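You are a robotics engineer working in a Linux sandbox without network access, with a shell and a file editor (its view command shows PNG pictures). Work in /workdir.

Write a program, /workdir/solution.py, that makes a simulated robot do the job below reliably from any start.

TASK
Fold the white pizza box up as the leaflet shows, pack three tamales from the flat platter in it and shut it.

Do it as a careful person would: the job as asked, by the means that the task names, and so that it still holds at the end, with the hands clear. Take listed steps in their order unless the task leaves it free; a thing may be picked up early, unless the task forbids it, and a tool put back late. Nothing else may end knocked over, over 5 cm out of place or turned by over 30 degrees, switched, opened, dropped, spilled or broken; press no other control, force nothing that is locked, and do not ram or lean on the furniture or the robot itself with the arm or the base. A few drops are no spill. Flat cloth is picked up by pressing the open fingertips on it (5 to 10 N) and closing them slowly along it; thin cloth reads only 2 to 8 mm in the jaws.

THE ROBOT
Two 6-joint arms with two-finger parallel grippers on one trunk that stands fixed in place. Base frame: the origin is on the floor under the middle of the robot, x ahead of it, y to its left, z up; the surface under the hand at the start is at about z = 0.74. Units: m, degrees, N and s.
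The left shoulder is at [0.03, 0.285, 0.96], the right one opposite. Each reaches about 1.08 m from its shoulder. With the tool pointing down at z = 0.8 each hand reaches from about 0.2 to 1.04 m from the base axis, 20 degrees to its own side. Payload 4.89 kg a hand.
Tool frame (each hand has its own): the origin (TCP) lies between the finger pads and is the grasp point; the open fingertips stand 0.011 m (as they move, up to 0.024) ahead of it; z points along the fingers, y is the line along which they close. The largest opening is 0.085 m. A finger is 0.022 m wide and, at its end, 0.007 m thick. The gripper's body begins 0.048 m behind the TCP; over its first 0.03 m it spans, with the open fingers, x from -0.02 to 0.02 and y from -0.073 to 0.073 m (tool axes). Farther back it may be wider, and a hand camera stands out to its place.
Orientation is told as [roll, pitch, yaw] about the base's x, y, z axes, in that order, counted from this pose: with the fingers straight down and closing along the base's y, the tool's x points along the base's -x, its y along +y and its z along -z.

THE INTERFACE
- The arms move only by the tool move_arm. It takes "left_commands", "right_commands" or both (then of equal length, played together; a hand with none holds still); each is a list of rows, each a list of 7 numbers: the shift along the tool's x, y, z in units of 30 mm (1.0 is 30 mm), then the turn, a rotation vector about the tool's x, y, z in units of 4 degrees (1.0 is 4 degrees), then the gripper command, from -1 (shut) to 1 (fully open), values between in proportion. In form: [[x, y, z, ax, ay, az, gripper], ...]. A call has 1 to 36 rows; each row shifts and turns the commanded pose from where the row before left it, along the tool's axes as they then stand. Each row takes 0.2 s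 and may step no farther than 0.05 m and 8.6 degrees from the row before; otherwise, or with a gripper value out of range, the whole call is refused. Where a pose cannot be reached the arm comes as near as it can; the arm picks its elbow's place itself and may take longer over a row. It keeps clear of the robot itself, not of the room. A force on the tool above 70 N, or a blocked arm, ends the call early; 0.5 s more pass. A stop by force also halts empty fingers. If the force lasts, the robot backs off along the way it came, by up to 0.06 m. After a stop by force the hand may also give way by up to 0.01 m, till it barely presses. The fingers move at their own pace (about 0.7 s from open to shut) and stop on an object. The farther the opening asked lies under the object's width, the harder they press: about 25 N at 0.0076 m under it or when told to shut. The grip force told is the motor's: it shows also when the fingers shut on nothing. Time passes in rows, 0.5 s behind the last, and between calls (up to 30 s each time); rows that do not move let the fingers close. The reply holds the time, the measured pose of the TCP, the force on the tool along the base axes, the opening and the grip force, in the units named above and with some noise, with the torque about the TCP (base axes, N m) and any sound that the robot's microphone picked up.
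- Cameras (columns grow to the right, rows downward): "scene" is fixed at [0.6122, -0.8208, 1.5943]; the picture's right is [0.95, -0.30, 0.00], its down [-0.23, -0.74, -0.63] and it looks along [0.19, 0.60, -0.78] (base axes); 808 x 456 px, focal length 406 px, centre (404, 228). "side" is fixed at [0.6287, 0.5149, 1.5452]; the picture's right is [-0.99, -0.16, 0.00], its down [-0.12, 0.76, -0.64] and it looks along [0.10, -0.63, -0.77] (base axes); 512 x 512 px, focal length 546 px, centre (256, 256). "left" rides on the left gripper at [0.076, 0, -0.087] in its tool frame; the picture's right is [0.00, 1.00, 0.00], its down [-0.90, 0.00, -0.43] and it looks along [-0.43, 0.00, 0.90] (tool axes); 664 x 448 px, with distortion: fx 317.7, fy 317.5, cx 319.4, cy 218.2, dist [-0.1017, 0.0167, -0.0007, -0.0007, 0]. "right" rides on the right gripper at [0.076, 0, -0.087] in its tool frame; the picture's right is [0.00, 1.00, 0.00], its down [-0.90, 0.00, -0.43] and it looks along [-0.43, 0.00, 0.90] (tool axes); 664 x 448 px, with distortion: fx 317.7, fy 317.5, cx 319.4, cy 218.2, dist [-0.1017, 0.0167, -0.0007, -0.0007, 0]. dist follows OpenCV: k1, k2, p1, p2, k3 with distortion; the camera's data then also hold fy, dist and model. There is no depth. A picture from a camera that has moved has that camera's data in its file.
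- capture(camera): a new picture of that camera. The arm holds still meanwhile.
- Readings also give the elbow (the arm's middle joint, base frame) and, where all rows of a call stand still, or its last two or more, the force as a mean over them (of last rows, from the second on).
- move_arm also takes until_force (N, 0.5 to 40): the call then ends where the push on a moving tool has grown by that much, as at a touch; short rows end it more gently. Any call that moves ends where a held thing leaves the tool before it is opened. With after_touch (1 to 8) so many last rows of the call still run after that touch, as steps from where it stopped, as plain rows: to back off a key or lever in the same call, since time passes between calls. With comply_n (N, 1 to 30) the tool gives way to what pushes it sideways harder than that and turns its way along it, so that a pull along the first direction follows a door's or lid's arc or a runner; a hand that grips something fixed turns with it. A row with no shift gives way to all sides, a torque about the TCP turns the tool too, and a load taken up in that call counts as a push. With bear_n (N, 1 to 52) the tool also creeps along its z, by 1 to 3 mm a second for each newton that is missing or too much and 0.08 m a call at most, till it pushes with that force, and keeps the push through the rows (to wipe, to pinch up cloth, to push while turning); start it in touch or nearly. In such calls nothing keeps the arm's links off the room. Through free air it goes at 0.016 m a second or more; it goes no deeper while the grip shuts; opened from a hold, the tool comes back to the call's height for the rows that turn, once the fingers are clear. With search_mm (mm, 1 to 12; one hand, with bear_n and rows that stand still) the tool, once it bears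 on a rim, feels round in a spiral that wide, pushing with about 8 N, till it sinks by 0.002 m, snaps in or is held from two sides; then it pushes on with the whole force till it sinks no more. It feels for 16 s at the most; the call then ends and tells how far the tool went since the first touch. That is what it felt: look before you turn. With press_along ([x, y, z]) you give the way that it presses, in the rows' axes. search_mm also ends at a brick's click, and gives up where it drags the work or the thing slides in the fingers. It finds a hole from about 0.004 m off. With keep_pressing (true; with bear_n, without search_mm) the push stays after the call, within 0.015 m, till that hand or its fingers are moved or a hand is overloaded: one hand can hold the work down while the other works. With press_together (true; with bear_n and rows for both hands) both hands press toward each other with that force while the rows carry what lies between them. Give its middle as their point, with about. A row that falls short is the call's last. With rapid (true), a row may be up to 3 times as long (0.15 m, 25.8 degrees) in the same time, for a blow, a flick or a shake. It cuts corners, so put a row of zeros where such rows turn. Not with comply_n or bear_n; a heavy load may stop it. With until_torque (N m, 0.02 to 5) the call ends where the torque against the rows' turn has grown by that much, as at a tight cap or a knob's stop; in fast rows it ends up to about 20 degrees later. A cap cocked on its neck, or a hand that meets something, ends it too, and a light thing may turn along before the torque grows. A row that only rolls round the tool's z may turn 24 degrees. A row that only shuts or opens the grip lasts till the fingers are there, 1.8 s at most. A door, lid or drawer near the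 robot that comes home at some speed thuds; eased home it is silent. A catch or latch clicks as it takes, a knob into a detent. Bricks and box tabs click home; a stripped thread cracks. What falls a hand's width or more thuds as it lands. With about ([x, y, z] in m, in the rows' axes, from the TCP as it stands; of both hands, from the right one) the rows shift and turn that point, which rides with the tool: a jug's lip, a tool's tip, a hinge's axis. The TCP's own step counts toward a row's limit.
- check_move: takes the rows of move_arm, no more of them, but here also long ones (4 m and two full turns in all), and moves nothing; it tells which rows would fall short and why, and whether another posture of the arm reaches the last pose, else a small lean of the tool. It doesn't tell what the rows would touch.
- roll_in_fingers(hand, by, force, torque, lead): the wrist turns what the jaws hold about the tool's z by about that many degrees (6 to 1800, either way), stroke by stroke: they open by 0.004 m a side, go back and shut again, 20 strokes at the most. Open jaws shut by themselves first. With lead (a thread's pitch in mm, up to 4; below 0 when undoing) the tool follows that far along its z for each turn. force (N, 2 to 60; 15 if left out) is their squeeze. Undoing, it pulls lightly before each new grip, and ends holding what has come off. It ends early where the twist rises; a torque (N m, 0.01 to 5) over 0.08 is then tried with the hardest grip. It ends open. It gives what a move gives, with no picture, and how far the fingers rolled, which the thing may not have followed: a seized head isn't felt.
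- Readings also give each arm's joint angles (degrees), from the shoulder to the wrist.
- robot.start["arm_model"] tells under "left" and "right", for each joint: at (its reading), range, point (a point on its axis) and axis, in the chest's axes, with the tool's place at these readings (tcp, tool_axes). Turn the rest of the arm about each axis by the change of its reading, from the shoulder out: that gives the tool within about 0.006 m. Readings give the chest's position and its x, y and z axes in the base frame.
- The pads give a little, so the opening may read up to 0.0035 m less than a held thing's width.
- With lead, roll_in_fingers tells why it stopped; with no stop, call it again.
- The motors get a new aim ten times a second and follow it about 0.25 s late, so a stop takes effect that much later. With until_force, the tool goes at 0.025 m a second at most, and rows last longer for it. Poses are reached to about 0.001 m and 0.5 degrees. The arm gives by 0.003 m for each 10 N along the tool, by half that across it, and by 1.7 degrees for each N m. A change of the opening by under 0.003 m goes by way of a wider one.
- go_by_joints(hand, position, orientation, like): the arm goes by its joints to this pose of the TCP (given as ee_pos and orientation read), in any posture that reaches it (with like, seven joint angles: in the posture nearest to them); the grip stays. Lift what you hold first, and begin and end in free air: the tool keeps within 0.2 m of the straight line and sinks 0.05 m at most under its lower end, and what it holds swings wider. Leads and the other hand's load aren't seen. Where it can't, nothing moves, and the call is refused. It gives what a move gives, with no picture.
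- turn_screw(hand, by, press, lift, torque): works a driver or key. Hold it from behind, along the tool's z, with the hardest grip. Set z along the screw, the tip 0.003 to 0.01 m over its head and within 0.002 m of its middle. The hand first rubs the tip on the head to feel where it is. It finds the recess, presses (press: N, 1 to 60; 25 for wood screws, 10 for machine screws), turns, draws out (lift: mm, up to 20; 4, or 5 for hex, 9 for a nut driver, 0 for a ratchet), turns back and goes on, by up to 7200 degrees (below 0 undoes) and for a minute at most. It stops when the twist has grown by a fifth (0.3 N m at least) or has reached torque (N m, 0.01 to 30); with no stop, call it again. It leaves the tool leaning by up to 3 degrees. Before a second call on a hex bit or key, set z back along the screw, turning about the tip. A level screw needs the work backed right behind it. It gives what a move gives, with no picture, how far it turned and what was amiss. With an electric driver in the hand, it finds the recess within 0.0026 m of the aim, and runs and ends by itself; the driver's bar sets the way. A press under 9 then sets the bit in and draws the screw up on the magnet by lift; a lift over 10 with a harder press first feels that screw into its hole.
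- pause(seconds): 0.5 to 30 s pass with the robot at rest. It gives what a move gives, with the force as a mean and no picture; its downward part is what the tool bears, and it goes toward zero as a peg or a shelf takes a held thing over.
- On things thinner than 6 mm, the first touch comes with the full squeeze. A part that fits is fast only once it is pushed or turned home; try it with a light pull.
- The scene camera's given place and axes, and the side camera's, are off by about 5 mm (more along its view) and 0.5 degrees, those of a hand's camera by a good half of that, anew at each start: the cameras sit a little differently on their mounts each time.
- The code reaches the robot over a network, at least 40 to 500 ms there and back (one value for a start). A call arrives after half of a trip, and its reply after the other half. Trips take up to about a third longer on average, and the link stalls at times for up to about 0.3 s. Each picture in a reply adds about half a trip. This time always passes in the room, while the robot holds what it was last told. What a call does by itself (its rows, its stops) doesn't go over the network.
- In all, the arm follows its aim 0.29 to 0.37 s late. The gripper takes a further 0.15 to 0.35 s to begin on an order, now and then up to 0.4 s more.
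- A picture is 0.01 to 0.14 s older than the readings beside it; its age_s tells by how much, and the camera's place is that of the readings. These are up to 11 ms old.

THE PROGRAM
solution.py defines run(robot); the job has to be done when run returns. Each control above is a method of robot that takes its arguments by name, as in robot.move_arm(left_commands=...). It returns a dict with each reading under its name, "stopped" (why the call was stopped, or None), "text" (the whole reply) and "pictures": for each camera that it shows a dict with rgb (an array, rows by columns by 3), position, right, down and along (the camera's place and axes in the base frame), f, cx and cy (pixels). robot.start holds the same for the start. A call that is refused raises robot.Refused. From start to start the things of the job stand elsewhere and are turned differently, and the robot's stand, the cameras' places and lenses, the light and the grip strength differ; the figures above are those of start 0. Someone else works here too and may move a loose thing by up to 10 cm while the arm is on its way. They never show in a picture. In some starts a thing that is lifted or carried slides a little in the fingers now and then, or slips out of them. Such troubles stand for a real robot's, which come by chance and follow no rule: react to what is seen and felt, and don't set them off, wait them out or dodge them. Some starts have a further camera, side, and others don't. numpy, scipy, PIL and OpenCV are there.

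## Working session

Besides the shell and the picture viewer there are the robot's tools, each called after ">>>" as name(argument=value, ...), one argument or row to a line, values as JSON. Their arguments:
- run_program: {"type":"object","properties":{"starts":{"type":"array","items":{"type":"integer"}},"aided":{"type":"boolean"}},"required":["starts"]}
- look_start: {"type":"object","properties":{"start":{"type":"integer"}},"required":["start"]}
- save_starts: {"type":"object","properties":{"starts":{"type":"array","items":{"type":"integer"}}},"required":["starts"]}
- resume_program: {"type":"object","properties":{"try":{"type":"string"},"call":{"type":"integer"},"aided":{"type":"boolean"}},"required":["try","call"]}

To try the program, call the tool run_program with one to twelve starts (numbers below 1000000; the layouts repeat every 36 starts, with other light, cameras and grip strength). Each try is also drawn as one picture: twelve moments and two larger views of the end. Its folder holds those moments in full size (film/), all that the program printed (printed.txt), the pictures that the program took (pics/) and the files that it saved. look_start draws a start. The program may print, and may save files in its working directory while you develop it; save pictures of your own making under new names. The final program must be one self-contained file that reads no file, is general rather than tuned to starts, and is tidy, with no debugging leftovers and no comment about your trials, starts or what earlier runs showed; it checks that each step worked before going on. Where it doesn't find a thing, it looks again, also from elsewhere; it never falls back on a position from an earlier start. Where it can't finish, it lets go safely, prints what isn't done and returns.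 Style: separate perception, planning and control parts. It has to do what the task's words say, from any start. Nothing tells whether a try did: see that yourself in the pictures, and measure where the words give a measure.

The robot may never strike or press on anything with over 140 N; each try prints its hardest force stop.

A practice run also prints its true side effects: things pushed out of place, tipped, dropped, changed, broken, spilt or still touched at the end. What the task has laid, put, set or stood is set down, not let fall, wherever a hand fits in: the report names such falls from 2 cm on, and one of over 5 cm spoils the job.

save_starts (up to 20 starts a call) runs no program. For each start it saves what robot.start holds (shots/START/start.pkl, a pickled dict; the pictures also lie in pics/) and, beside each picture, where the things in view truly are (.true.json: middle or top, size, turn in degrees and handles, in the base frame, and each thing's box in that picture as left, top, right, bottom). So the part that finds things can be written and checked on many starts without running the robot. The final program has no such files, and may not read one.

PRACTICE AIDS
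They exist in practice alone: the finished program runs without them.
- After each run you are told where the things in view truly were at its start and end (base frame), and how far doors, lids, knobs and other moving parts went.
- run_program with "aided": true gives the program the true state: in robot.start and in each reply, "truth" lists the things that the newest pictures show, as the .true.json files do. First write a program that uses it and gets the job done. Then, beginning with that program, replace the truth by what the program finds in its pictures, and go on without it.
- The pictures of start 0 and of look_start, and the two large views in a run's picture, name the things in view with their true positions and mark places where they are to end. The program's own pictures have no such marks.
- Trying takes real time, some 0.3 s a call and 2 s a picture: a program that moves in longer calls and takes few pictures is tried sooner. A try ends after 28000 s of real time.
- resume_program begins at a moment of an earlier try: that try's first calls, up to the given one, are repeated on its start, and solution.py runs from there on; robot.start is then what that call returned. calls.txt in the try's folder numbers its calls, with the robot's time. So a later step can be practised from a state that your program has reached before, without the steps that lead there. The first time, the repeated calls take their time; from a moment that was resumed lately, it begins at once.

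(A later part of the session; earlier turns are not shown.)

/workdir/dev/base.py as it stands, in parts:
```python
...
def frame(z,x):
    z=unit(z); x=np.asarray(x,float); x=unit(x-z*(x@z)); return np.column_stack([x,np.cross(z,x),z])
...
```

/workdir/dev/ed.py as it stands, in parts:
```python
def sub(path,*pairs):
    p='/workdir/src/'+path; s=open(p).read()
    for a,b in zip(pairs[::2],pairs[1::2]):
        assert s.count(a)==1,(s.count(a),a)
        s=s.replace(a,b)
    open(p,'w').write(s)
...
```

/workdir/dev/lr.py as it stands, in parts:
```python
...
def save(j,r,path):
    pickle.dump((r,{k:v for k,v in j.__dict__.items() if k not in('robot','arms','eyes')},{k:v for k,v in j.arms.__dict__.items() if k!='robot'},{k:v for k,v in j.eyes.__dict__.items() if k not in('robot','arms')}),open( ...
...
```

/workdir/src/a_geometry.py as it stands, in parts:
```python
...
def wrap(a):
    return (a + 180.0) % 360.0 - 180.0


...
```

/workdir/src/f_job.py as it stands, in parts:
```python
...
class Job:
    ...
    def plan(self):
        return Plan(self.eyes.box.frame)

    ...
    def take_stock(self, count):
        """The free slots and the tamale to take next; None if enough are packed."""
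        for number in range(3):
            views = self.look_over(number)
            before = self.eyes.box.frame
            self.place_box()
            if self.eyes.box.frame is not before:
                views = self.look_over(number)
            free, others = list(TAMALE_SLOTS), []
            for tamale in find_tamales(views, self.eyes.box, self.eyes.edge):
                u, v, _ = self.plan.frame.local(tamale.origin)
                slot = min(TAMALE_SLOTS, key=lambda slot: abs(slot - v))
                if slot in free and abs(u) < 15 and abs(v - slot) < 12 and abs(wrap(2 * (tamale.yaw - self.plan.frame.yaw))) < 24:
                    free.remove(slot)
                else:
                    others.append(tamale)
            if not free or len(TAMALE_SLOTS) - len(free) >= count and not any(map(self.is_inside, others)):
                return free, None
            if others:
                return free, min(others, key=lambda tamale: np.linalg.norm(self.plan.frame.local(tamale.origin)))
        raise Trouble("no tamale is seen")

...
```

```bash
cd /workdir; cat src/d_planning.py src/e_control.py
```

```text
# ======================================================================== planning

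ARM_BASES = {"left": np.array([0.06, 0.42, 0.96]), "right": np.array([0.06, -0.42, 0.96])}
HOVER = 80.0
TAMALE_SLOTS = (-43.0, 8.0, 59.0)


def reach_to_spare(hand, pose):
    """How much farther (mm) the arm could stretch at a pose."""
    position, axes, _ = pose
    wrist = position - axes[:, 2] * 0.242 - ARM_BASES[hand]
    plane = np.arctan2(wrist[1], wrist[0]) + np.sign(ARM_BASES[hand][1]) * np.arcsin(0.1333 / np.hypot(*wrist[:2]))
    ahead = np.array([np.cos(plane), np.sin(plane), 0.0])
    link = unit(np.cross(np.cross(UP, ahead), axes[:, 2]))
    joint = wrist - 0.0997 * link * np.sign(link @ ahead)
    return 1000 * (0.8172 - np.hypot(joint @ ahead, joint[2]))


def reaching_lean(hand, poses_with, leans):
    """The first of the leans with which the hand reaches all its poses."""
    for lean in leans:
        if min(reach_to_spare(hand, pose) for pose in poses_with(lean)) > 8:
            return lean
    raise Trouble(f"out of the {hand} hand's reach")


def overview(number=0, box_y=-0.2):
    """Poses from which the left camera sees the platter and the right one the box; each number gives others."""
    x, y, lean = ((0.72, 0.2, 8), (0.76, 0.08, -8), (0.76, 0.33, -8))[number % 3]
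    room = Frame([0, 0, NOMINAL_HEIGHT], 0)
    return {"left": room.hand(1000 * x, 1000 * y, 370, (lean, 0), (-1, 0), MAX_OPENING),
            "right": room.hand(1000 * x, 1000 * min(box_y - 0.05, y - 0.33), 370, (lean, 0), (-1, 0), MAX_OPENING)}


def side_views(middle, apart):
    """Poses, so many mm apart, from which the two cameras look at a point of the table from opposite sides."""
    room = Frame([0.7, np.clip(middle[1], -0.32, 0.0), middle[2]], 0)
    return {hand: room.hand(0, apart / 2 * side, 250, (0, 5 * side), (0, side), MAX_OPENING)
            for hand, side in zip(HANDS, (1, -1))}


def backed_off(hand, pose):
    """The pose drawn back along the fingers, as far as the arm's reach lets it."""
    backed = [(pose[0] - pose[1][:, 2] * mm / 1000, *pose[1:]) for mm in (80, 55, 30)]
    return next((other for other in backed if reach_to_spare(hand, other) > 3), pose)


def way_out(hand, pose):
    """Out to the hand's own side and up."""
    position, axes, opening = pose
    side = np.sign(ARM_BASES[hand][1])
    if position[2] < NOMINAL_HEIGHT + 0.26:
        position = position + (-0.05, 0.08 * side, 0.06)
    y = np.clip(position[1], 0.15, 0.45) if side > 0 else np.clip(position[1], -0.65, -0.3)
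    return [(position, axes, opening), (np.array([0.66, y, 1.08]), axes, opening)]


def work_place(frame, edge, platter, is_locked):
    """Where the box is folded: square to the table, its near side over the edge, in both hands' reach."""
    near = Plan(frame).near
    areas = [(-120, 120, -140, 400), (-165, 165, 140, 330)] if is_locked else \
            [(-110, 110, -240, 400), (-165, 165, -180, 330), (35 * near - 40, 35 * near + 40, -300, 0)]
    for y in np.arange(-0.235 if near < 0 else -0.08 if is_locked else -0.165, -0.3, -0.005):
        place = Frame([edge + 0.1, y, frame.origin[2]], 90 + 90 * near)
        u, v, _ = place.local(platter).T
        if not any(np.any((u0 < u) & (u < u1) & (v0 < v) & (v < v1)) for u0, u1, v0, v1 in areas):
            break
    return place


def next_stop(frame, goal, platter):
    """Where to slide the box next: to the goal or, if it would brush the platter, away from that first."""
    def brushed(stop):
        frames = [a.toward(b, t) for a, b in ((frame, stop), (stop, goal)) for t in np.linspace(0.1, 1, 10)]
        return sum(np.sum(BLANK.panel_at(f.local(platter)[:, :2] * 0.97) >= 0) for f in frames)

    stops = [Frame(frame.origin + (dx, dy, 0), frame.yaw) for dx, dy in ((0, -0.03), (-0.03, -0.03), (0, -0.06))]
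    best = min(stops, key=brushed)
    return best if brushed(best) + 10 < brushed(frame.toward(goal, 0.5)) else goal


class Plan:
    """The hands' poses for the steps of the job, with the box where it now lies."""

    def __init__(self, frame):
        self.frame = frame
        self.near = 1 if frame.axes[0, 0] < 0 else -1
        self.front_hand, self.lid_hand = HANDS[::self.near]
        self.homeward = (self.near, 0)

    def hand_at(self, end):
        return self.lid_hand if end > 0 else self.front_hand

    def leans(self, hand, lean=(0, 0)):
        toward_base = unit(self.frame.local(ARM_BASES[hand])[:2])
        return [lean + toward_base * extra for extra in range(0, 31, 3)]

    def holder(self, hand, v, lean, u=0.0, frames=()):
        """Gives the pose of a hand that holds the card down at u, v, for any height of its fingertips."""
        def pose(z, frame=self.frame, tilt=None):
            tilt = chosen if tilt is None else tilt
            spot = (u, v) + np.tan(np.radians(tilt)) * max(0.0, z - CARD)
            return frame.low_hand(*spot, z, tilt, (0, np.sign(lean)))

        chosen = reaching_lean(hand, lambda tilt: [pose(z, f, tilt) for z in (HOVER, -20) for f in (self.frame, *frames)],
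                               self.leans(hand, (0, lean)))
        return pose

    def draggers(self, edge, goal):
        """Holders on the floor and on the lid, both well over the table."""
        def across(v):
            return np.clip((self.frame.point((0, v, 0))[0] - edge - 0.06) * 1000, -50, 0) * self.near

        return {hand: self.holder(hand, v, lean, across(v), [goal])
                for hand, v, lean in ((self.front_hand, -30, -24), (self.lid_hand, 205, 15))}

    def ear_way(self, side, end, peak):
        """Round behind an ear, in with it to `peak` degrees, and back out."""
        def way(lean):
            poses = []
            for angle in [*np.arange(-20, peak - 8, 20), peak, 120, 100, 80, 60]:
                standoff = 1.5 + HALF_FINGER * abs(cosd(angle)) + 9 * abs(sind(angle)) + 18 * (angle < 0)
                spot = ((SIDE_HINGE + 1, EAR_HINGE) + 42 * heading(angle + 90) + standoff * heading(angle)) * (side, end)
                inside = np.clip((angle - 100) / 40, 0, 1)
                tilt = lean - (inside * side * max(0, 10 + side * lean[0]), 0)
                poses.append((*(spot - np.tan(np.radians(tilt)) * 12 * (1 - inside)), 22 - 13 * inside, tilt))
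            poses = [(*poses[0][:2], HOVER, poses[0][3]), *poses, (*poses[-1][:2], HOVER, poses[-1][3])]
            return [self.frame.hand(*pose, self.homeward) for pose in poses]

        poses = way(reaching_lean(self.hand_at(end), way, self.leans(self.hand_at(end))))
        return poses[:-5], poses[-5:]

    def roller(self, v, z, lean=0.0, opening=45.0):
        """The front hand with the outside of its inner fingertip at v, z; the other finger backs the wall."""
        spot = (v, z) - (opening / 2 + FINGER_THICK) * heading(lean)
        return self.frame.hand(35 * self.near, *spot, (0, -lean), self.homeward, opening)

    def front_way(self, curl):
        """Under the lifted front, up with it, and over to roll down its inner wall, which is bent by `curl` already."""
        def under(angle, slide=0.0):
            slope = angle + curl
            along = min(np.interp(slope, (45, 89), (39, 47)) + slide, 53 - curl / 5)
            spot = (-END_HINGE, 0) + WALL * heading(180 - angle) + along * heading(180 - slope)
            return self.roller(*spot, np.interp(slope, (45, 89), (40, 0)), np.interp(angle, (35, 75), (0, 45)))

        approach = [self.roller(-214, 65, 20, 0), self.roller(-214, 13, 40, 0)]
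        rise = [under(a) for a in np.linspace(7 - 0.42 * curl, 89, 15)]
        roll = [self.roller(-93 + (53 - a / 5) * sind(a), 55 + (53 - a / 5) * cosd(a) + 1.5 * sind(a))
                for a in range(10, 91, 10) if a >= curl]
        tuck = [self.roller(v, z) for v, z in ((-58, 50), (-59, 44), (-61, 38), (-63, 30))]
        return approach, rise, [under(89, 5)], roll + tuck

    def astride_front(self, opening, z, across=35.0, v=-88.2):
        return self.frame.hand(across * self.near, v, z, camera=self.homeward, opening=opening)

    def astride_side(self, opening, z):
        return self.frame.hand((SIDE_HINGE + 1) * self.near, 30 * self.near, z, camera=(0, self.near), opening=opening)

    def over_front(self, z, v=-86.0):
        """The lid hand on the far half of the front wall's top, nearer to the middle where reach demands."""
        def pose(lean, z=z, v=v):
            return self.frame.hand((1.5 * lean[1] - 105) * self.near, v, z, (lean[0] * self.near, lean[1]), (0, 1))

        return pose(reaching_lean(self.lid_hand, lambda lean: [pose(lean, 85, -86)], [(-5, 29), (0, 33), (0, 37), (3, 39)]))

    def parked(self, hand):
        """Beyond the hand's own end of the box, looking at it."""
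        end = 1 if hand == self.lid_hand else -1
        return self.frame.hand(0, 50 + 290 * end, 150, (0, 10 * end), (0, end))

    def astride_wing(self, back, lid, opening, off=0.0):
        """The lid hand over the near wing, `off` mm short of it, for these angles of back wall and lid."""
        slope = back + lid
        spot = ((END_HINGE, 1.5) + heading(back) * (WALL + min(1.5, back / 6)) + heading(slope) * 95
                + heading(slope + 90) * 24 + heading(slope + 45) * off)
        lean = (-4 * cosd(45) / cosd(45 - slope) * self.near, 45 - slope)
        return self.frame.hand((WING_HINGE - 1.6 - off * 0.05) * self.near, *spot, lean, (0, 1), opening)

    def behind(self, v, z):
        return self.frame.hand(0, v, z, (0, 40), (0, 1))

    def on_lid(self, back, lid, radius):
        """The lid hand on the outside of the lid, `radius` from its crease, for these angles of back wall and lid."""
        slope = back + lid
        standoff = 1.5 + HALF_FINGER * abs(sind(slope - 140))
        return self.behind(*((END_HINGE, 1.5) + WALL * heading(back) + radius * heading(slope) + standoff * heading(slope - 90)))

    def backstop(self, gap, z=35.0):
        return self.behind(END_HINGE + 1.5 + HALF_FINGER * cosd(40) + gap, z)

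    def on_flap(self, lid, flap, dv=0.0, dz=0.0):
        """The front hand on the outside of the flap, with the back wall upright."""
        slope = 90 + lid + flap
        spot = ((END_HINGE, WALL + 1.5) + LID_LENGTH * heading(90 + lid) + 24 * heading(slope)
                + 1.5 * heading(slope - 90) - HALF_FINGER * heading(16) + (dv, dz))
        return self.frame.hand(0, *spot, (0, -16), (0, -1))

    def slot(self, v):
        return Frame(self.frame.point((0, v, 0)), self.frame.yaw + 90 - 90 * self.near)


class Fold:
    """Poses for lifting a flat panel by its edge and folding it over, while the other hand holds the card down."""

    def __init__(self, plan, panel):
        self.frame = plan.frame
        if panel in ("front", "flap"):
            end = 1 if panel == "flap" else -1
            self.crease, self.width, v, lean = (FLAP_HINGE, FLAP_WIDTH, 215, -28) if end > 0 else (END_HINGE, FRONT_LENGTH, 15, 24)
            self.outward = self.camera = np.array([0, end])
            self.middle = self.along = np.zeros(2)
            self.pusher, self.holding = plan.hand_at(end), plan.hand_at(-end)
        else:
            self.crease, self.width, middle = (SIDE_HINGE, SIDE_WIDTH, 0) if panel[0] == "side" else (WING_HINGE, WING_WIDTH, 238)
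            self.outward, self.camera = np.array([panel[1], 0]), plan.homeward
            self.middle, self.along = np.array([0, middle]), np.array([0, plan.near])
            self.pusher, self.holding = "right", "left"
            v, lean = middle - 35 * plan.near, -28 * plan.near
        self.holder = plan.holder(self.holding, v, lean)

    def pose(self, out, z, along=0.0):
        """The pushing finger with its side `out` mm outside of the crease."""
        spot = self.middle + self.outward * (self.crease + out + HALF_FINGER) + self.along * along
        return self.frame.hand(*spot, z, camera=self.camera)

    def beside(self, z):
        return self.pose(self.width + 7, z)

    def lift_way(self, edge):
        """Press against the cut edge, carry it up by friction, and let it go."""
        is_long = self.width > 100
        radius, top = self.width - (5.5 if is_long else 8), 54 if is_long else 56
        depth = -6 if self.pose(radius - HALF_FINGER, 0)[0][0] < edge - 0.008 else -2
        lift = [self.pose(self.width + 4, depth), self.pose(radius, depth), self.pose(radius, depth)]
        lift += [self.pose(radius * cosd(a), depth + radius * sind(a)) for a in np.linspace(0, top, 9)]
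        if is_long:
            return lift, [self.pose(self.width - 22, 0.75 * self.width), self.pose(self.width - 30, 125)]
        return lift, [self.pose(self.width - 12, self.width - 7, 15), self.pose(self.width + 10, 28, 35)]

    def fold_way(self, peak):
        """In under the lifted edge, over to `peak` degrees, and back."""
        height = min(32, self.width - 15)

        def over(angle):
            return self.pose(*((0, 1.5) + (height + 2) * heading(angle) + 1.5 * heading(angle - 90)), 35)

        there = [self.pose(self.width + 10, 28, 35), self.pose(self.width + 6, 3, 35)]
        there += [self.pose(self.width * cosd(a) + 1.5 * sind(a), np.clip(self.width * sind(a) - 15, 3, height), 35)
                  for a in range(20, 91, 10)]
        there += [over(a) for a in np.linspace(90, peak, 8)[1:]]
        back = [over(a) for a in (140, 120, 100, 75) if 0.6 * peak < a < peak]
        return there, back + [self.pose(30, 40, 35), self.pose(40, HOVER, 35)]


class Grip:
    """Poses of the left hand for taking a tamale and laying it down elsewhere, leaning only as reach demands."""

    def __init__(self, tamale, slot):
        toward_base = tamale.local(ARM_BASES["left"])[:2]
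        self.tamale = Frame(tamale.origin, tamale.yaw + 180 * (toward_base[0] < 0))
        side = np.sign(toward_base[0] * toward_base[1])
        leans = sorted(((along, side * across) for along in range(0, 34, 3) for across in range(0, 25, 3)),
                       key=lambda lean: lean[0] + 3 * abs(lean[1]))
        self.lean = reaching_lean("left", lambda lean: [self.taking(z, 0, lean) for z in (10, HOVER)]
                                  + [self.laying(slot, z, 0, lean) for z in (10, HOVER)], leans)

    def taking(self, z, opening, lean=None):
        """The fingers, if shut on the tamale, would reach down to z."""
        return (*self.tamale.low_hand(0, 0, z, lean or self.lean, opening=TAMALE[1])[:2], opening)

    def laying(self, slot, z, opening, lean=None):
        return (*slot.low_hand(0, 0, z, (min(25, (lean or self.lean)[0]), 0), opening=TAMALE[1])[:2], opening)


# ========================================================================= control

def between(start, goal, count):
    """Poses at even steps from one pose to another."""
    swing = Rotation.from_matrix(start[1].T @ goal[1]).as_rotvec()
    return [(start[0] + (goal[0] - start[0]) * t, start[1] @ Rotation.from_rotvec(swing * t).as_matrix(), goal[2])
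            for t in np.arange(1, count + 1) / count]


class Arms:
    """Moves both hands through poses given in the base frame."""

    ROWS_PER_CALL = 36
    STIFFNESS = 1.65  # N per mm

    def __init__(self, robot):
        self.robot = robot
        self.reading, self.clicks, self.last_moved = robot.start, 0, HANDS
        self.aim = {h: (*self.measured(h), self.opening(h)) for h in HANDS}

    def measured(self, hand):
        axes = Rotation.from_euler("xyz", self.reading[hand + "_orientation"], degrees=True)
        return np.array(self.reading[hand + "_ee_pos"]), axes.as_matrix() @ TOOL_DOWN

    def opening(self, hand):
        return 1000 * self.reading[hand + "_opening"]

    def force(self, hand):
        return np.array(self.reading[hand + "_ft_force"])

    def adopt(self, hand):
        """Count further rows from where the hand really is."""
        self.aim[hand] = (*self.measured(hand), self.aim[hand][2])

    def wait(self, seconds):
        self._note(self.robot.pause(seconds=seconds))

    def raised(self, hand, mm):
        position, axes, opening = self.aim[hand]
        return position + UP * mm / 1000, axes, opening

    def go(self, hand, *poses, exact=False, **options):
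        return self.move({hand: list(poses)}, exact=[hand] if exact else [], **options)

    def travel(self, goals):
        """Both hands go straight through free air, and arrive together."""
        count = max(len(self._subdivide(hand, [goal], 40.0, False)) for hand, goal in goals.items())
        self.move({hand: between(self.aim[hand], goal, count) for hand, goal in goals.items()})

    def descend(self, goals):
        """The hands come down to poses at which they should touch nothing yet."""
        if self.move({hand: [goal] for hand, goal in goals.items()}, step=10, exact=goals, until_force=8):
            raise Trouble("a hand met something on the way down")

    def press(self, hand, pose_at, force):
        """From just over the card, goes on through the poses given for each height till the hand presses with that force."""
        self.go(hand, pose_at(CARD - 0.7 * force / self.STIFFNESS), step=2.5)
        self.go(hand, self.raised(hand, -np.clip((force - self.force(hand)[2]) / 2.2, -5, 8)), step=1.5)

    def ease(self, hand):
        """Takes the pressure off the card, but stays just over it."""
        self.go(hand, (self.measured(hand)[0] + UP * 0.004, *self.aim[hand][1:]), step=4)

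    def move(self, ways, step=45.0, exact=(), carrying=False, **options):
        """Play the hands' lists of poses together, in rows of at most `step` mm.

        Long rows end a millimetre or two off, so the hands named in `exact` end with short ones.
        Returns whether a touch asked for with until_force ended the move.
        """
        self.last_moved = tuple(ways)
        steps = step if isinstance(step, dict) else dict.fromkeys(ways, step)
        paths = {h: self._subdivide(h, poses, steps[h], h in exact) for h, poses in ways.items()}
        if self._play(paths, carrying, options):
            return True
        astray = [h for h in ways if h in exact and np.linalg.norm(self.force(h)) < 2.5
                  and np.linalg.norm(self.measured(h)[0] - self.aim[h][0]) > 0.0014]
        if astray:
            goals = {h: self.aim[h] for h in astray}
            self.aim.update({h: (self.measured(h)[0], *goals[h][1:]) for h in astray})
            self._play({h: self._subdivide(h, [goals[h]], 3.0, True) for h in astray}, carrying, {})
        return False

    def _note(self, reply):
        self.reading = reply
        self.clicks += str(reply.get("heard")).count("click")

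    def _play(self, paths, carrying, options, resumes=2):
        count = max(map(len, paths.values()))
        paths = {h: path + path[-1:] * (count - len(path)) for h, path in paths.items()}
        for first in range(0, count, self.ROWS_PER_CALL):
            part = {h: path[first:first + self.ROWS_PER_CALL] for h, path in paths.items()}
            self._note(self.robot.move_arm(**{h + "_commands": self._rows(h, path) for h, path in part.items()}, **options))
            self.aim.update({h: path[-1] for h, path in part.items()})
            stopped = self.reading["stopped"] or self._fell_short()
            if not stopped:
                continue
            wanted = dict(self.aim)
            for hand in HANDS:
                self.adopt(hand)
            if "until_force" in options and "as was asked" in stopped:
                return True
            row = re.search(r"row (\d+)", stopped)
            if not (row and resumes and self._is_harmless(stopped, paths, carrying)):
                raise Trouble(stopped)
            rest = {h: path[min(count, first + int(row[1])) - 1:] for h, path in paths.items()}
            wanted.update({h: path[0] for h, path in rest.items()})
            self._play({h: self._subdivide(h, [wanted[h]], 3.0, False) for h in HANDS}, carrying, {}, 0)
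            return self._play(rest, carrying, options, resumes - 1)
        return False

    def _is_harmless(self, stopped, moving, carrying):
        """A panel that slid off the fingers is no reason to give up a move, nor a passing jolt on a hand at rest."""
        if "left the tool" in stopped:
            return not carrying
        return any(f"({h} hand)" in stopped for h in HANDS if h not in moving) and \
            max(np.linalg.norm(self.force(h)) for h in HANDS) < 12

    def _fell_short(self):
        return next((f"{key}: {text}" for key, text in self.reading.items()
                     if isinstance(text, str) and key != "text" and "short by" in text), None)

    def _subdivide(self, hand, poses, step, exact, step_degrees=8.4):
        path = []
        for start, goal in zip([self.aim[hand], *poses], poses):
            swing = np.degrees(Rotation.from_matrix(start[1].T @ goal[1]).magnitude())
            count = max(0.5, 1000 * np.linalg.norm(goal[0] - start[0]) / step, swing / step_degrees)
            path += between(start, goal, int(np.ceil(count - 1e-6)))
        if exact:
            position = path[-1][0]
            back = next((p - position for p, _, _ in [self.aim[hand], *path][::-1]
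                         if np.linalg.norm(p - position) > 0.001), UP * 0.002)
            back *= min(1.0, 0.004 / np.linalg.norm(back))
            path[-1:] = [(position + back * t, *path[-1][1:]) for t in (1.0, 0.75, 0.5, 0.25, 0.0)]
        return path

    def _rows(self, hand, path):
        position, axes, _ = self.aim[hand]
        rows = []
        for goal, goal_axes, opening in path:
            shift = axes.T @ (goal - position) / 0.03
            swing = Rotation.from_matrix(axes.T @ goal_axes).as_rotvec(degrees=True) / 4
            grip = np.clip(2 * opening / MAX_OPENING - 1, -1, 1)
            rows.append([float(x) for x in (*shift, *swing, grip)])
            position, axes = goal, goal_axes
        return rows
```

```bash
cd /workdir; for d in runs/033_*; do echo $d; grep -E "tamales" $d/log.txt | tail -1 | cut -c1-150; done
```

```text
runs/033_start638
#271 533s tamales 764,-135,0[0, -2, 0] 767,-81,-2[-1, 0, 1] 769,-33,-2[1, 3, 1]
runs/033_start675
#284 582s tamales 723,-138,-1[4, -1, 1] 726,-35,-2[2, 3, 2] 722,-81,-0[4, 0, 1]
runs/033_start712
#280 542s tamales 670,-46,-3[3, 2, 1] 666,-95,-1[4, 0, 1] 667,-147,-2[4, -1, 1]
runs/033_start750
#310 661s tamales 676,-146,-0[3, -1, 0] 676,-44,-1[3, 1, 1] 675,-91,-1[3, 0, 2]
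runs/033_start787
#293 639s tamales 673,-135,-1[-2, -2, 0] 675,-29,-3[-3, 0, 2] 675,-78,-2[-3, -2, 1]
runs/033_start824
#293 578s tamales 721,-141,-0[-1, 0, -1] 720,-83,-0[-2, -1, 0] 722,-33,-3[-3, 1, 3]
runs/033_start861
#318 723s tamales 673,-138,-0[-2, -2, 0] 672,-77,-1[-2, -4, 2] 675,-35,-1[-3, -4, 1]
runs/033_start898
#290 580s tamales 668,-144,-1[-3, 0, 0] 669,-39,-1[-3, 2, 1] 668,-89,-0[-4, 1, -1]
runs/033_start935
#294 621s tamales 721,-140,-1[4, 0, 1] 725,-39,-1[2, 4, 0] 725,-83,-1[4, 2, 1]
runs/033_start938
#296 597s tamales 776,-36,-1[-3, 1, 1] 775,-143,-1[-2, 0, 1] 775,-88,-1[-3, 0, 1]
runs/033_start965
#286 581s tamales 720,-184,-2[-3, 1, 2] 719,-282,-0[-2, -4, 2] 721,-235,-0[-3, -3, 0]
runs/033_start972
#279 546s tamales 673,-165,-0[-2, 0, -1] 676,-63,-6[-5, 1, 4] 674,-109,-1[-2, 0, 1]
```

```bash
cd /workdir; python3 - <<'E'
exec(open('/workdir/dev/ed.py').read())
import inspect; print(inspect.signature(sub))
E
cat dev/ed.py; ls; ls dev | head -80; find . -iname '*leaf*' | head
```

```text
(path, *pairs)
def sub(path,*pairs):
    p='/workdir/src/'+path; s=open(p).read()
    for a,b in zip(pairs[::2],pairs[1::2]):
        assert s.count(a)==1,(s.count(a),a)
        s=s.replace(a,b)
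    open(p,'w').write(s)
def span(path,start,end,new):
    p='/workdir/src/'+path; s=open(p).read(); assert s.count(start)==1,start
    a=s.index(start); b=s.index(end,a+1) if end else len(s); open(p,'w').write(s[:a]+new+s[b:])
__pycache__
dev
fz.sh
last.sh
lg.sh
lrun.sh
mk.py
mk.sh
mv.sh
old
pics
runs
shots
solution.py
src
start0
states.txt
summ.py
base.py
devkit.py
e1.py
e10.py
e11.py
e12.py
e13.py
e14.py
e15.py
e2.py
e3.py
e4.py
e5.py
e6.py
e7.py
e8.py
e9.py
ed.py
edges.py
fz.py
geo.py
hook.py
job.py
kin.py
layouts.pkl
lfull.py
lk.py
lr.py
lsim.py
lt.py
mont.py
rect.py
s1.pkl
s2.pkl
s3.pkl
s4.pkl
s5.pkl
s6.pkl
steps.py
sv.py
t1.py
t2.py
t3.py
t4.py
t5.py
t6.py
t7.py
t8.py
v1.py
v2.py
v3.py
v4.py
v5.py
v6.py
vl.py
vt.py
```

```bash
cd /workdir; python3 - <<'E'
exec(open('/workdir/dev/ed.py').read())
sub('f_job.py',
'''                if slot in free and abs(u) < 15 and abs(v - slot) < 12 and abs(wrap(2 * (tamale.yaw - self.plan.frame.yaw))) < 24:
                    free.remove(slot)''',
'''                is_square = abs(wrap(2 * (tamale.yaw - self.plan.frame.yaw))) < 24
                if slot in free and is_square and abs(u) < 15 and -20 < v - slot < 12:
                    free.remove(slot)''')
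E
ls pics | head -30; ls start0/pics; cat mk.py
```

```text
a.png
all0.png
all1.png
all2.png
l002.png
l004.png
l007.png
l009.png
r.png
000_left.json
000_left.png
000_right.json
000_right.png
000_scene.json
000_scene.png
000_side.json
000_side.png
#!/usr/bin/env python3
"""mk.py [try:call] files... -> solution.py"""
import sys,glob,py_compile
a=sys.argv[1:]; res=''
if ':' in a[0]:
    t,c=a.pop(0).split(':'); S={}
    for l in open(f'/workdir/runs/{t}/states.txt'): k,v=eval(l); S[k]=v
    k=max(k for k in S if k<=int(c)); res=f'\nRESUME={(int(c),S[k])!r}\n'
open('/workdir/solution.py','w').write(''.join(open(f).read() for f in a)+res); py_compile.compile('/workdir/solution.py',doraise=True)
```

```bash
cd /workdir; python3 - <<'E'
from PIL import Image
im=Image.open('start0/pics/000_scene.png'); print(im.size)
import glob
print(sorted(glob.glob('runs/033_start861/film/*')))
E
```

```text
(808, 456)
['runs/033_start861/film/00_0s.png', 'runs/033_start861/film/01_26s.png', 'runs/033_start861/film/02_66s.png', 'runs/033_start861/film/03_91s.png', 'runs/033_start861/film/04_138s.png', 'runs/033_start861/film/05_180s.png', 'runs/033_start861/film/06_260s.png', 'runs/033_start861/film/07_335s.png', 'runs/033_start861/film/08_467s.png', 'runs/033_start861/film/09_580s.png', 'runs/033_start861/film/10_761s.png', 'runs/033_start861/film/11_819s.png']
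```

```bash
cd /workdir; python3 - <<'E'
from PIL import Image
im=Image.open('start0/pics/000_scene.png').convert('RGB'); im=im.resize((1616,912),Image.LANCZOS); im.save('/tmp/sc.png')
E
ls -la /tmp/*.png | grep -i -E "leaf|lf" | head
```

```text
(no output)
```

View /workdir/pics/r.png

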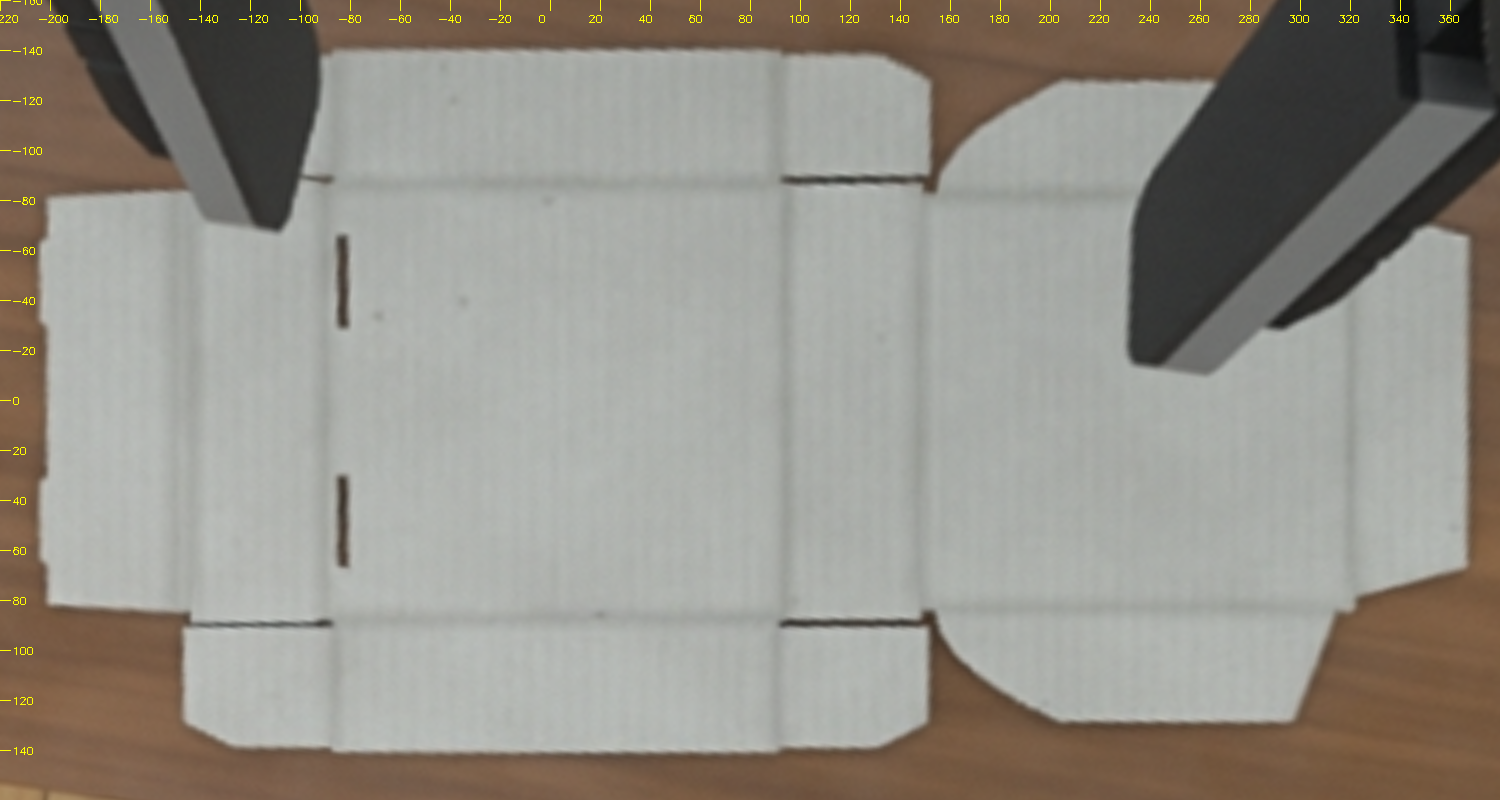

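```bash
cd /workdir; ls runs | head -8; for d in $(ls runs | head -3); do echo $d; ls runs/$d runs/$d/pics | head -40; done
```

```text
003_start0
004_start0
005_start0
006_start0
007_start0
008_start0
009_start0
010_start0
003_start0
runs/003_start0:
calls.txt
film.png
printed.txt
solution.py
004_start0
runs/004_start0:
calls.txt
film.png
printed.txt
solution.py
005_start0
runs/005_start0:
calls.txt
film.png
printed.txt
solution.pyls: cannot access 'runs/003_start0/pics': No such file or directory
ls: cannot access 'runs/004_start0/pics': No such file or directory
ls: cannot access 'runs/005_start0/pics': No such file or directory
```

```bash
cd /workdir; ls runs/033_start861/pics | head -20; python3 - <<'E'
from PIL import Image
im=Image.open('start0/pics/000_scene.png').convert('RGB'); im=im.resize((1616,912),Image.LANCZOS); im.save('/tmp/sc.png')
E
```

```text
000_left.json
000_left.png
000_right.json
000_right.png
000_scene.json
000_scene.png
000_side.json
000_side.png
002_left.json
002_left.png
003_right.json
003_right.png
006_left.json
006_left.png
007_right.json
007_right.png
009_left.json
009_left.png
010_right.json
010_right.png
```

View /workdir/pics/all0.png

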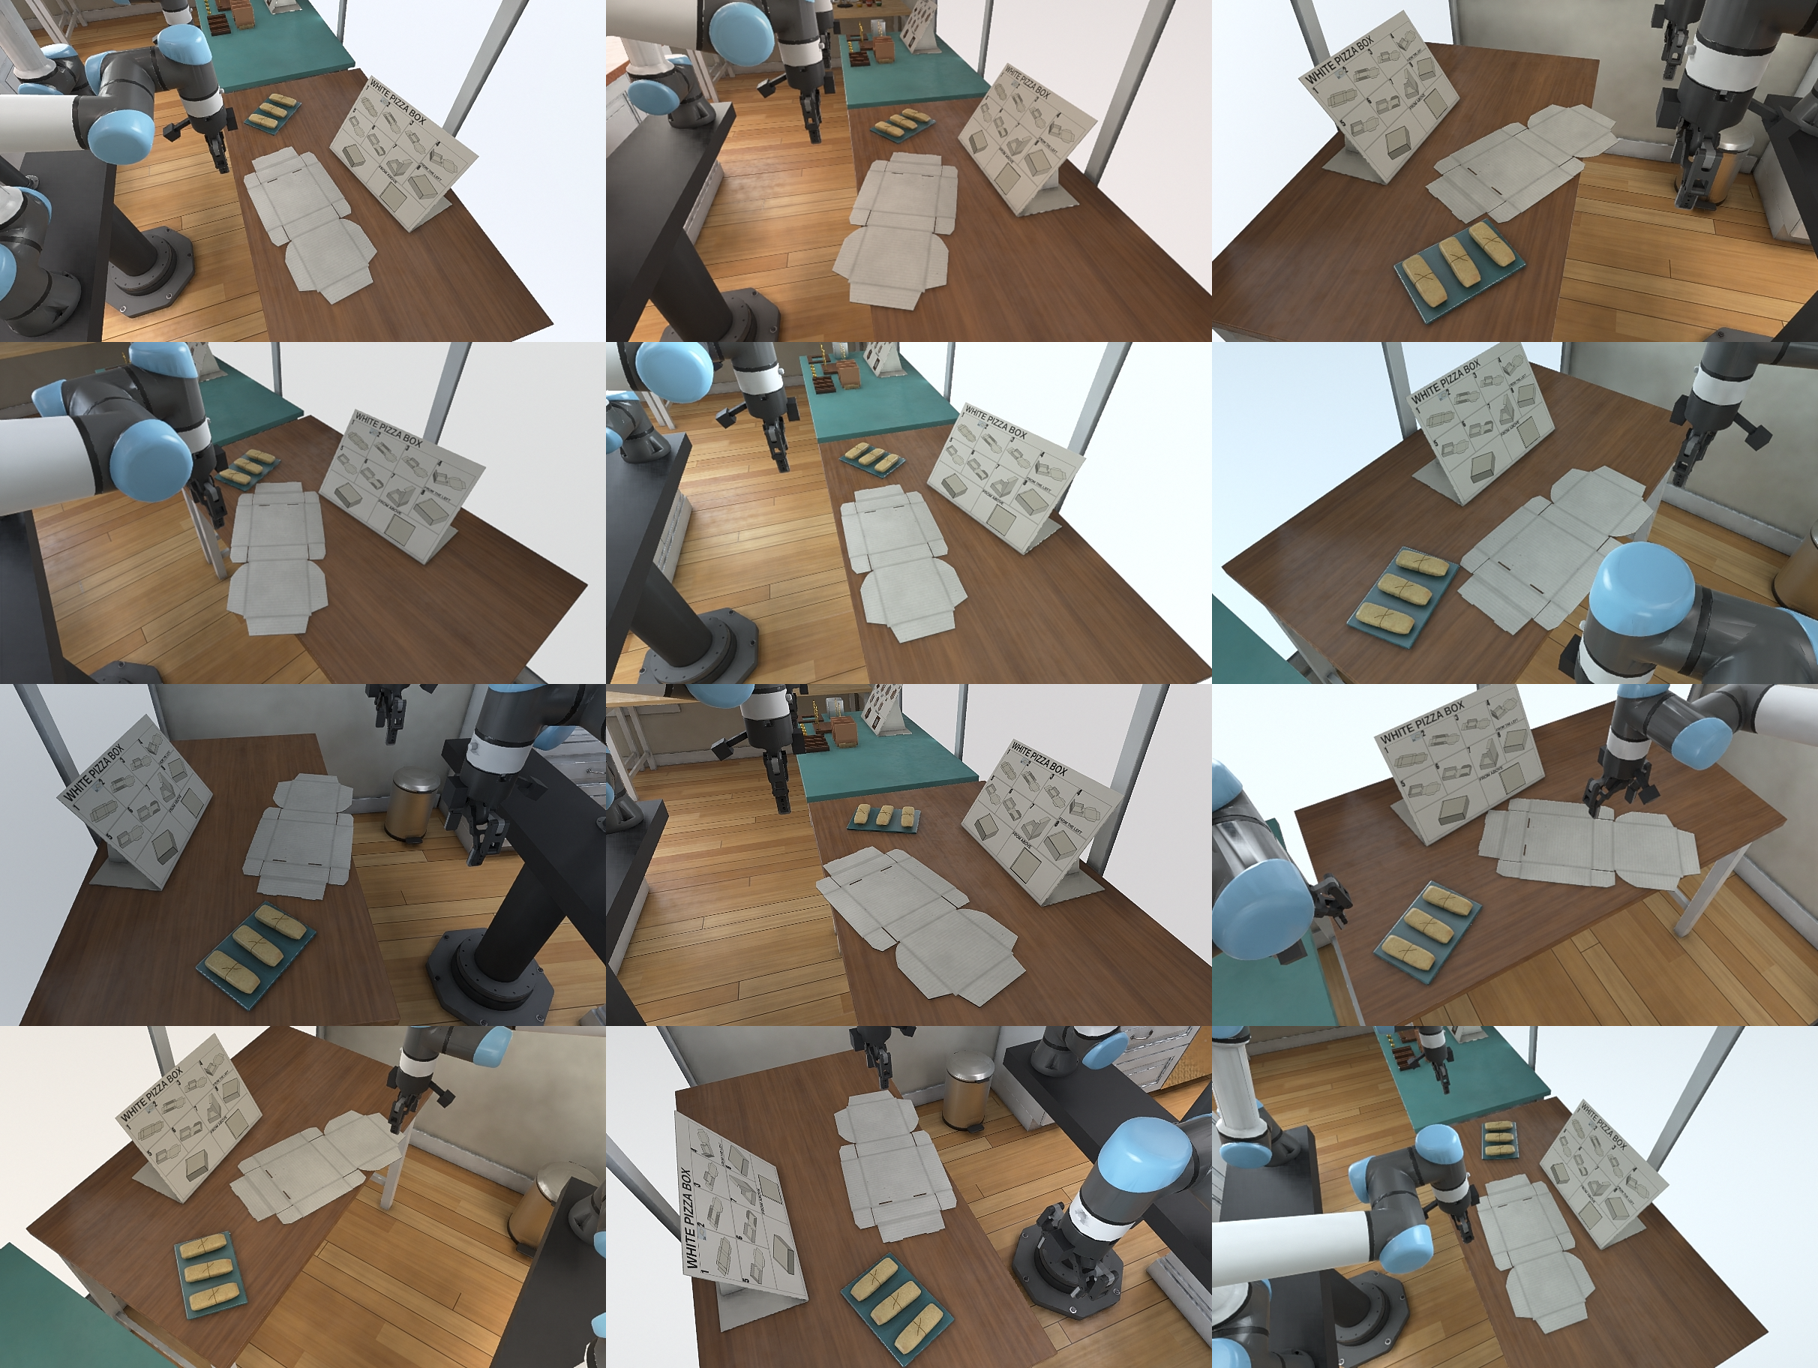

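View /workdir/pics/l004.png

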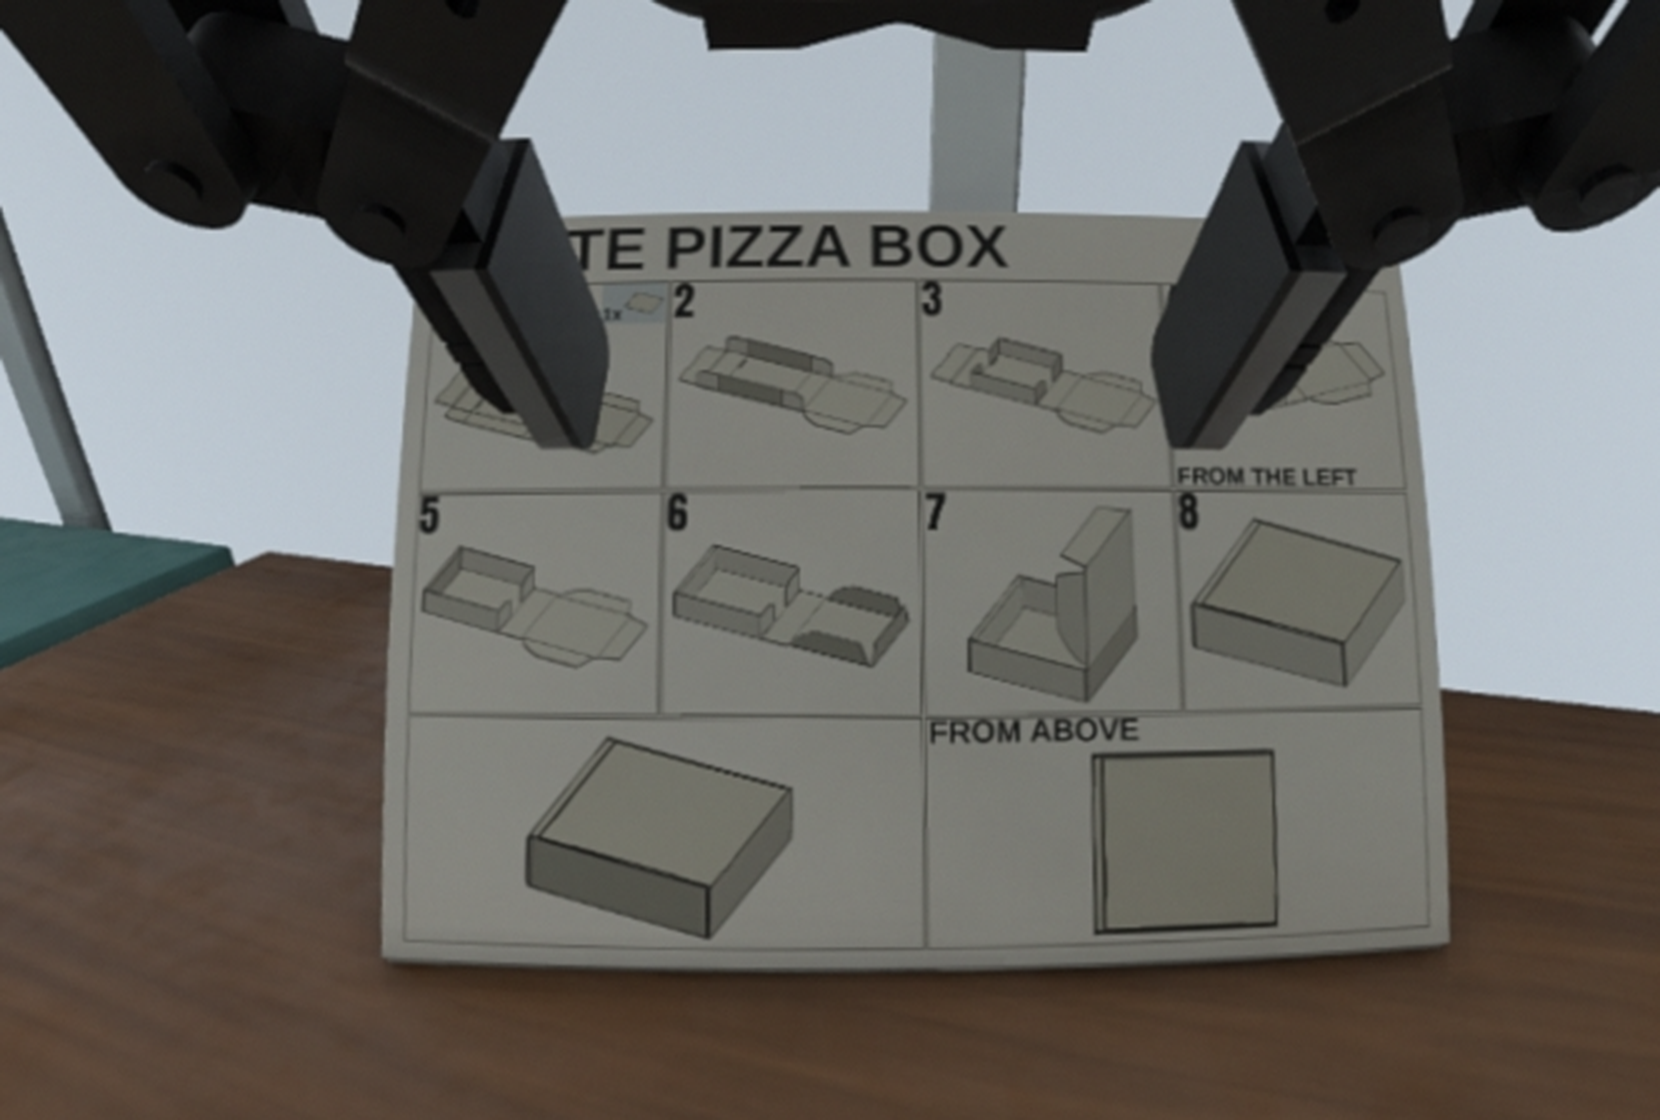

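```bash
cd /workdir; ./mk.py src/*.py; python3 - <<'E'
import ast,re,collections
s=open('solution.py').read(); t=ast.parse(s)
defs=set()
for n in ast.walk(t):
    if isinstance(n,(ast.FunctionDef,ast.ClassDef)): defs.add(n.name)
    if isinstance(n,ast.Name) and isinstance(n.ctx,ast.Store): defs.add(n.id)
    if isinstance(n,ast.Attribute) and isinstance(n.ctx,ast.Store): defs.add(n.attr)
c=collections.Counter(re.findall(r'\w+',s))
print('used once:',[d for d in defs if c[d]<2])
print('max line',max(map(len,s.splitlines())), 'lines',len(s.splitlines()))
print([w for w in ('truth','open(','pickle','start 0','TODO','debug') if w in s])
E
cp -r src old/src_034; cp solution.py old/solution_034.py; df -h /workdir | tail -1
```

```text
used once: ['run']
max line 140 lines 1493
[]
/dev/vda        252G  5.1G   77G   7% /
```

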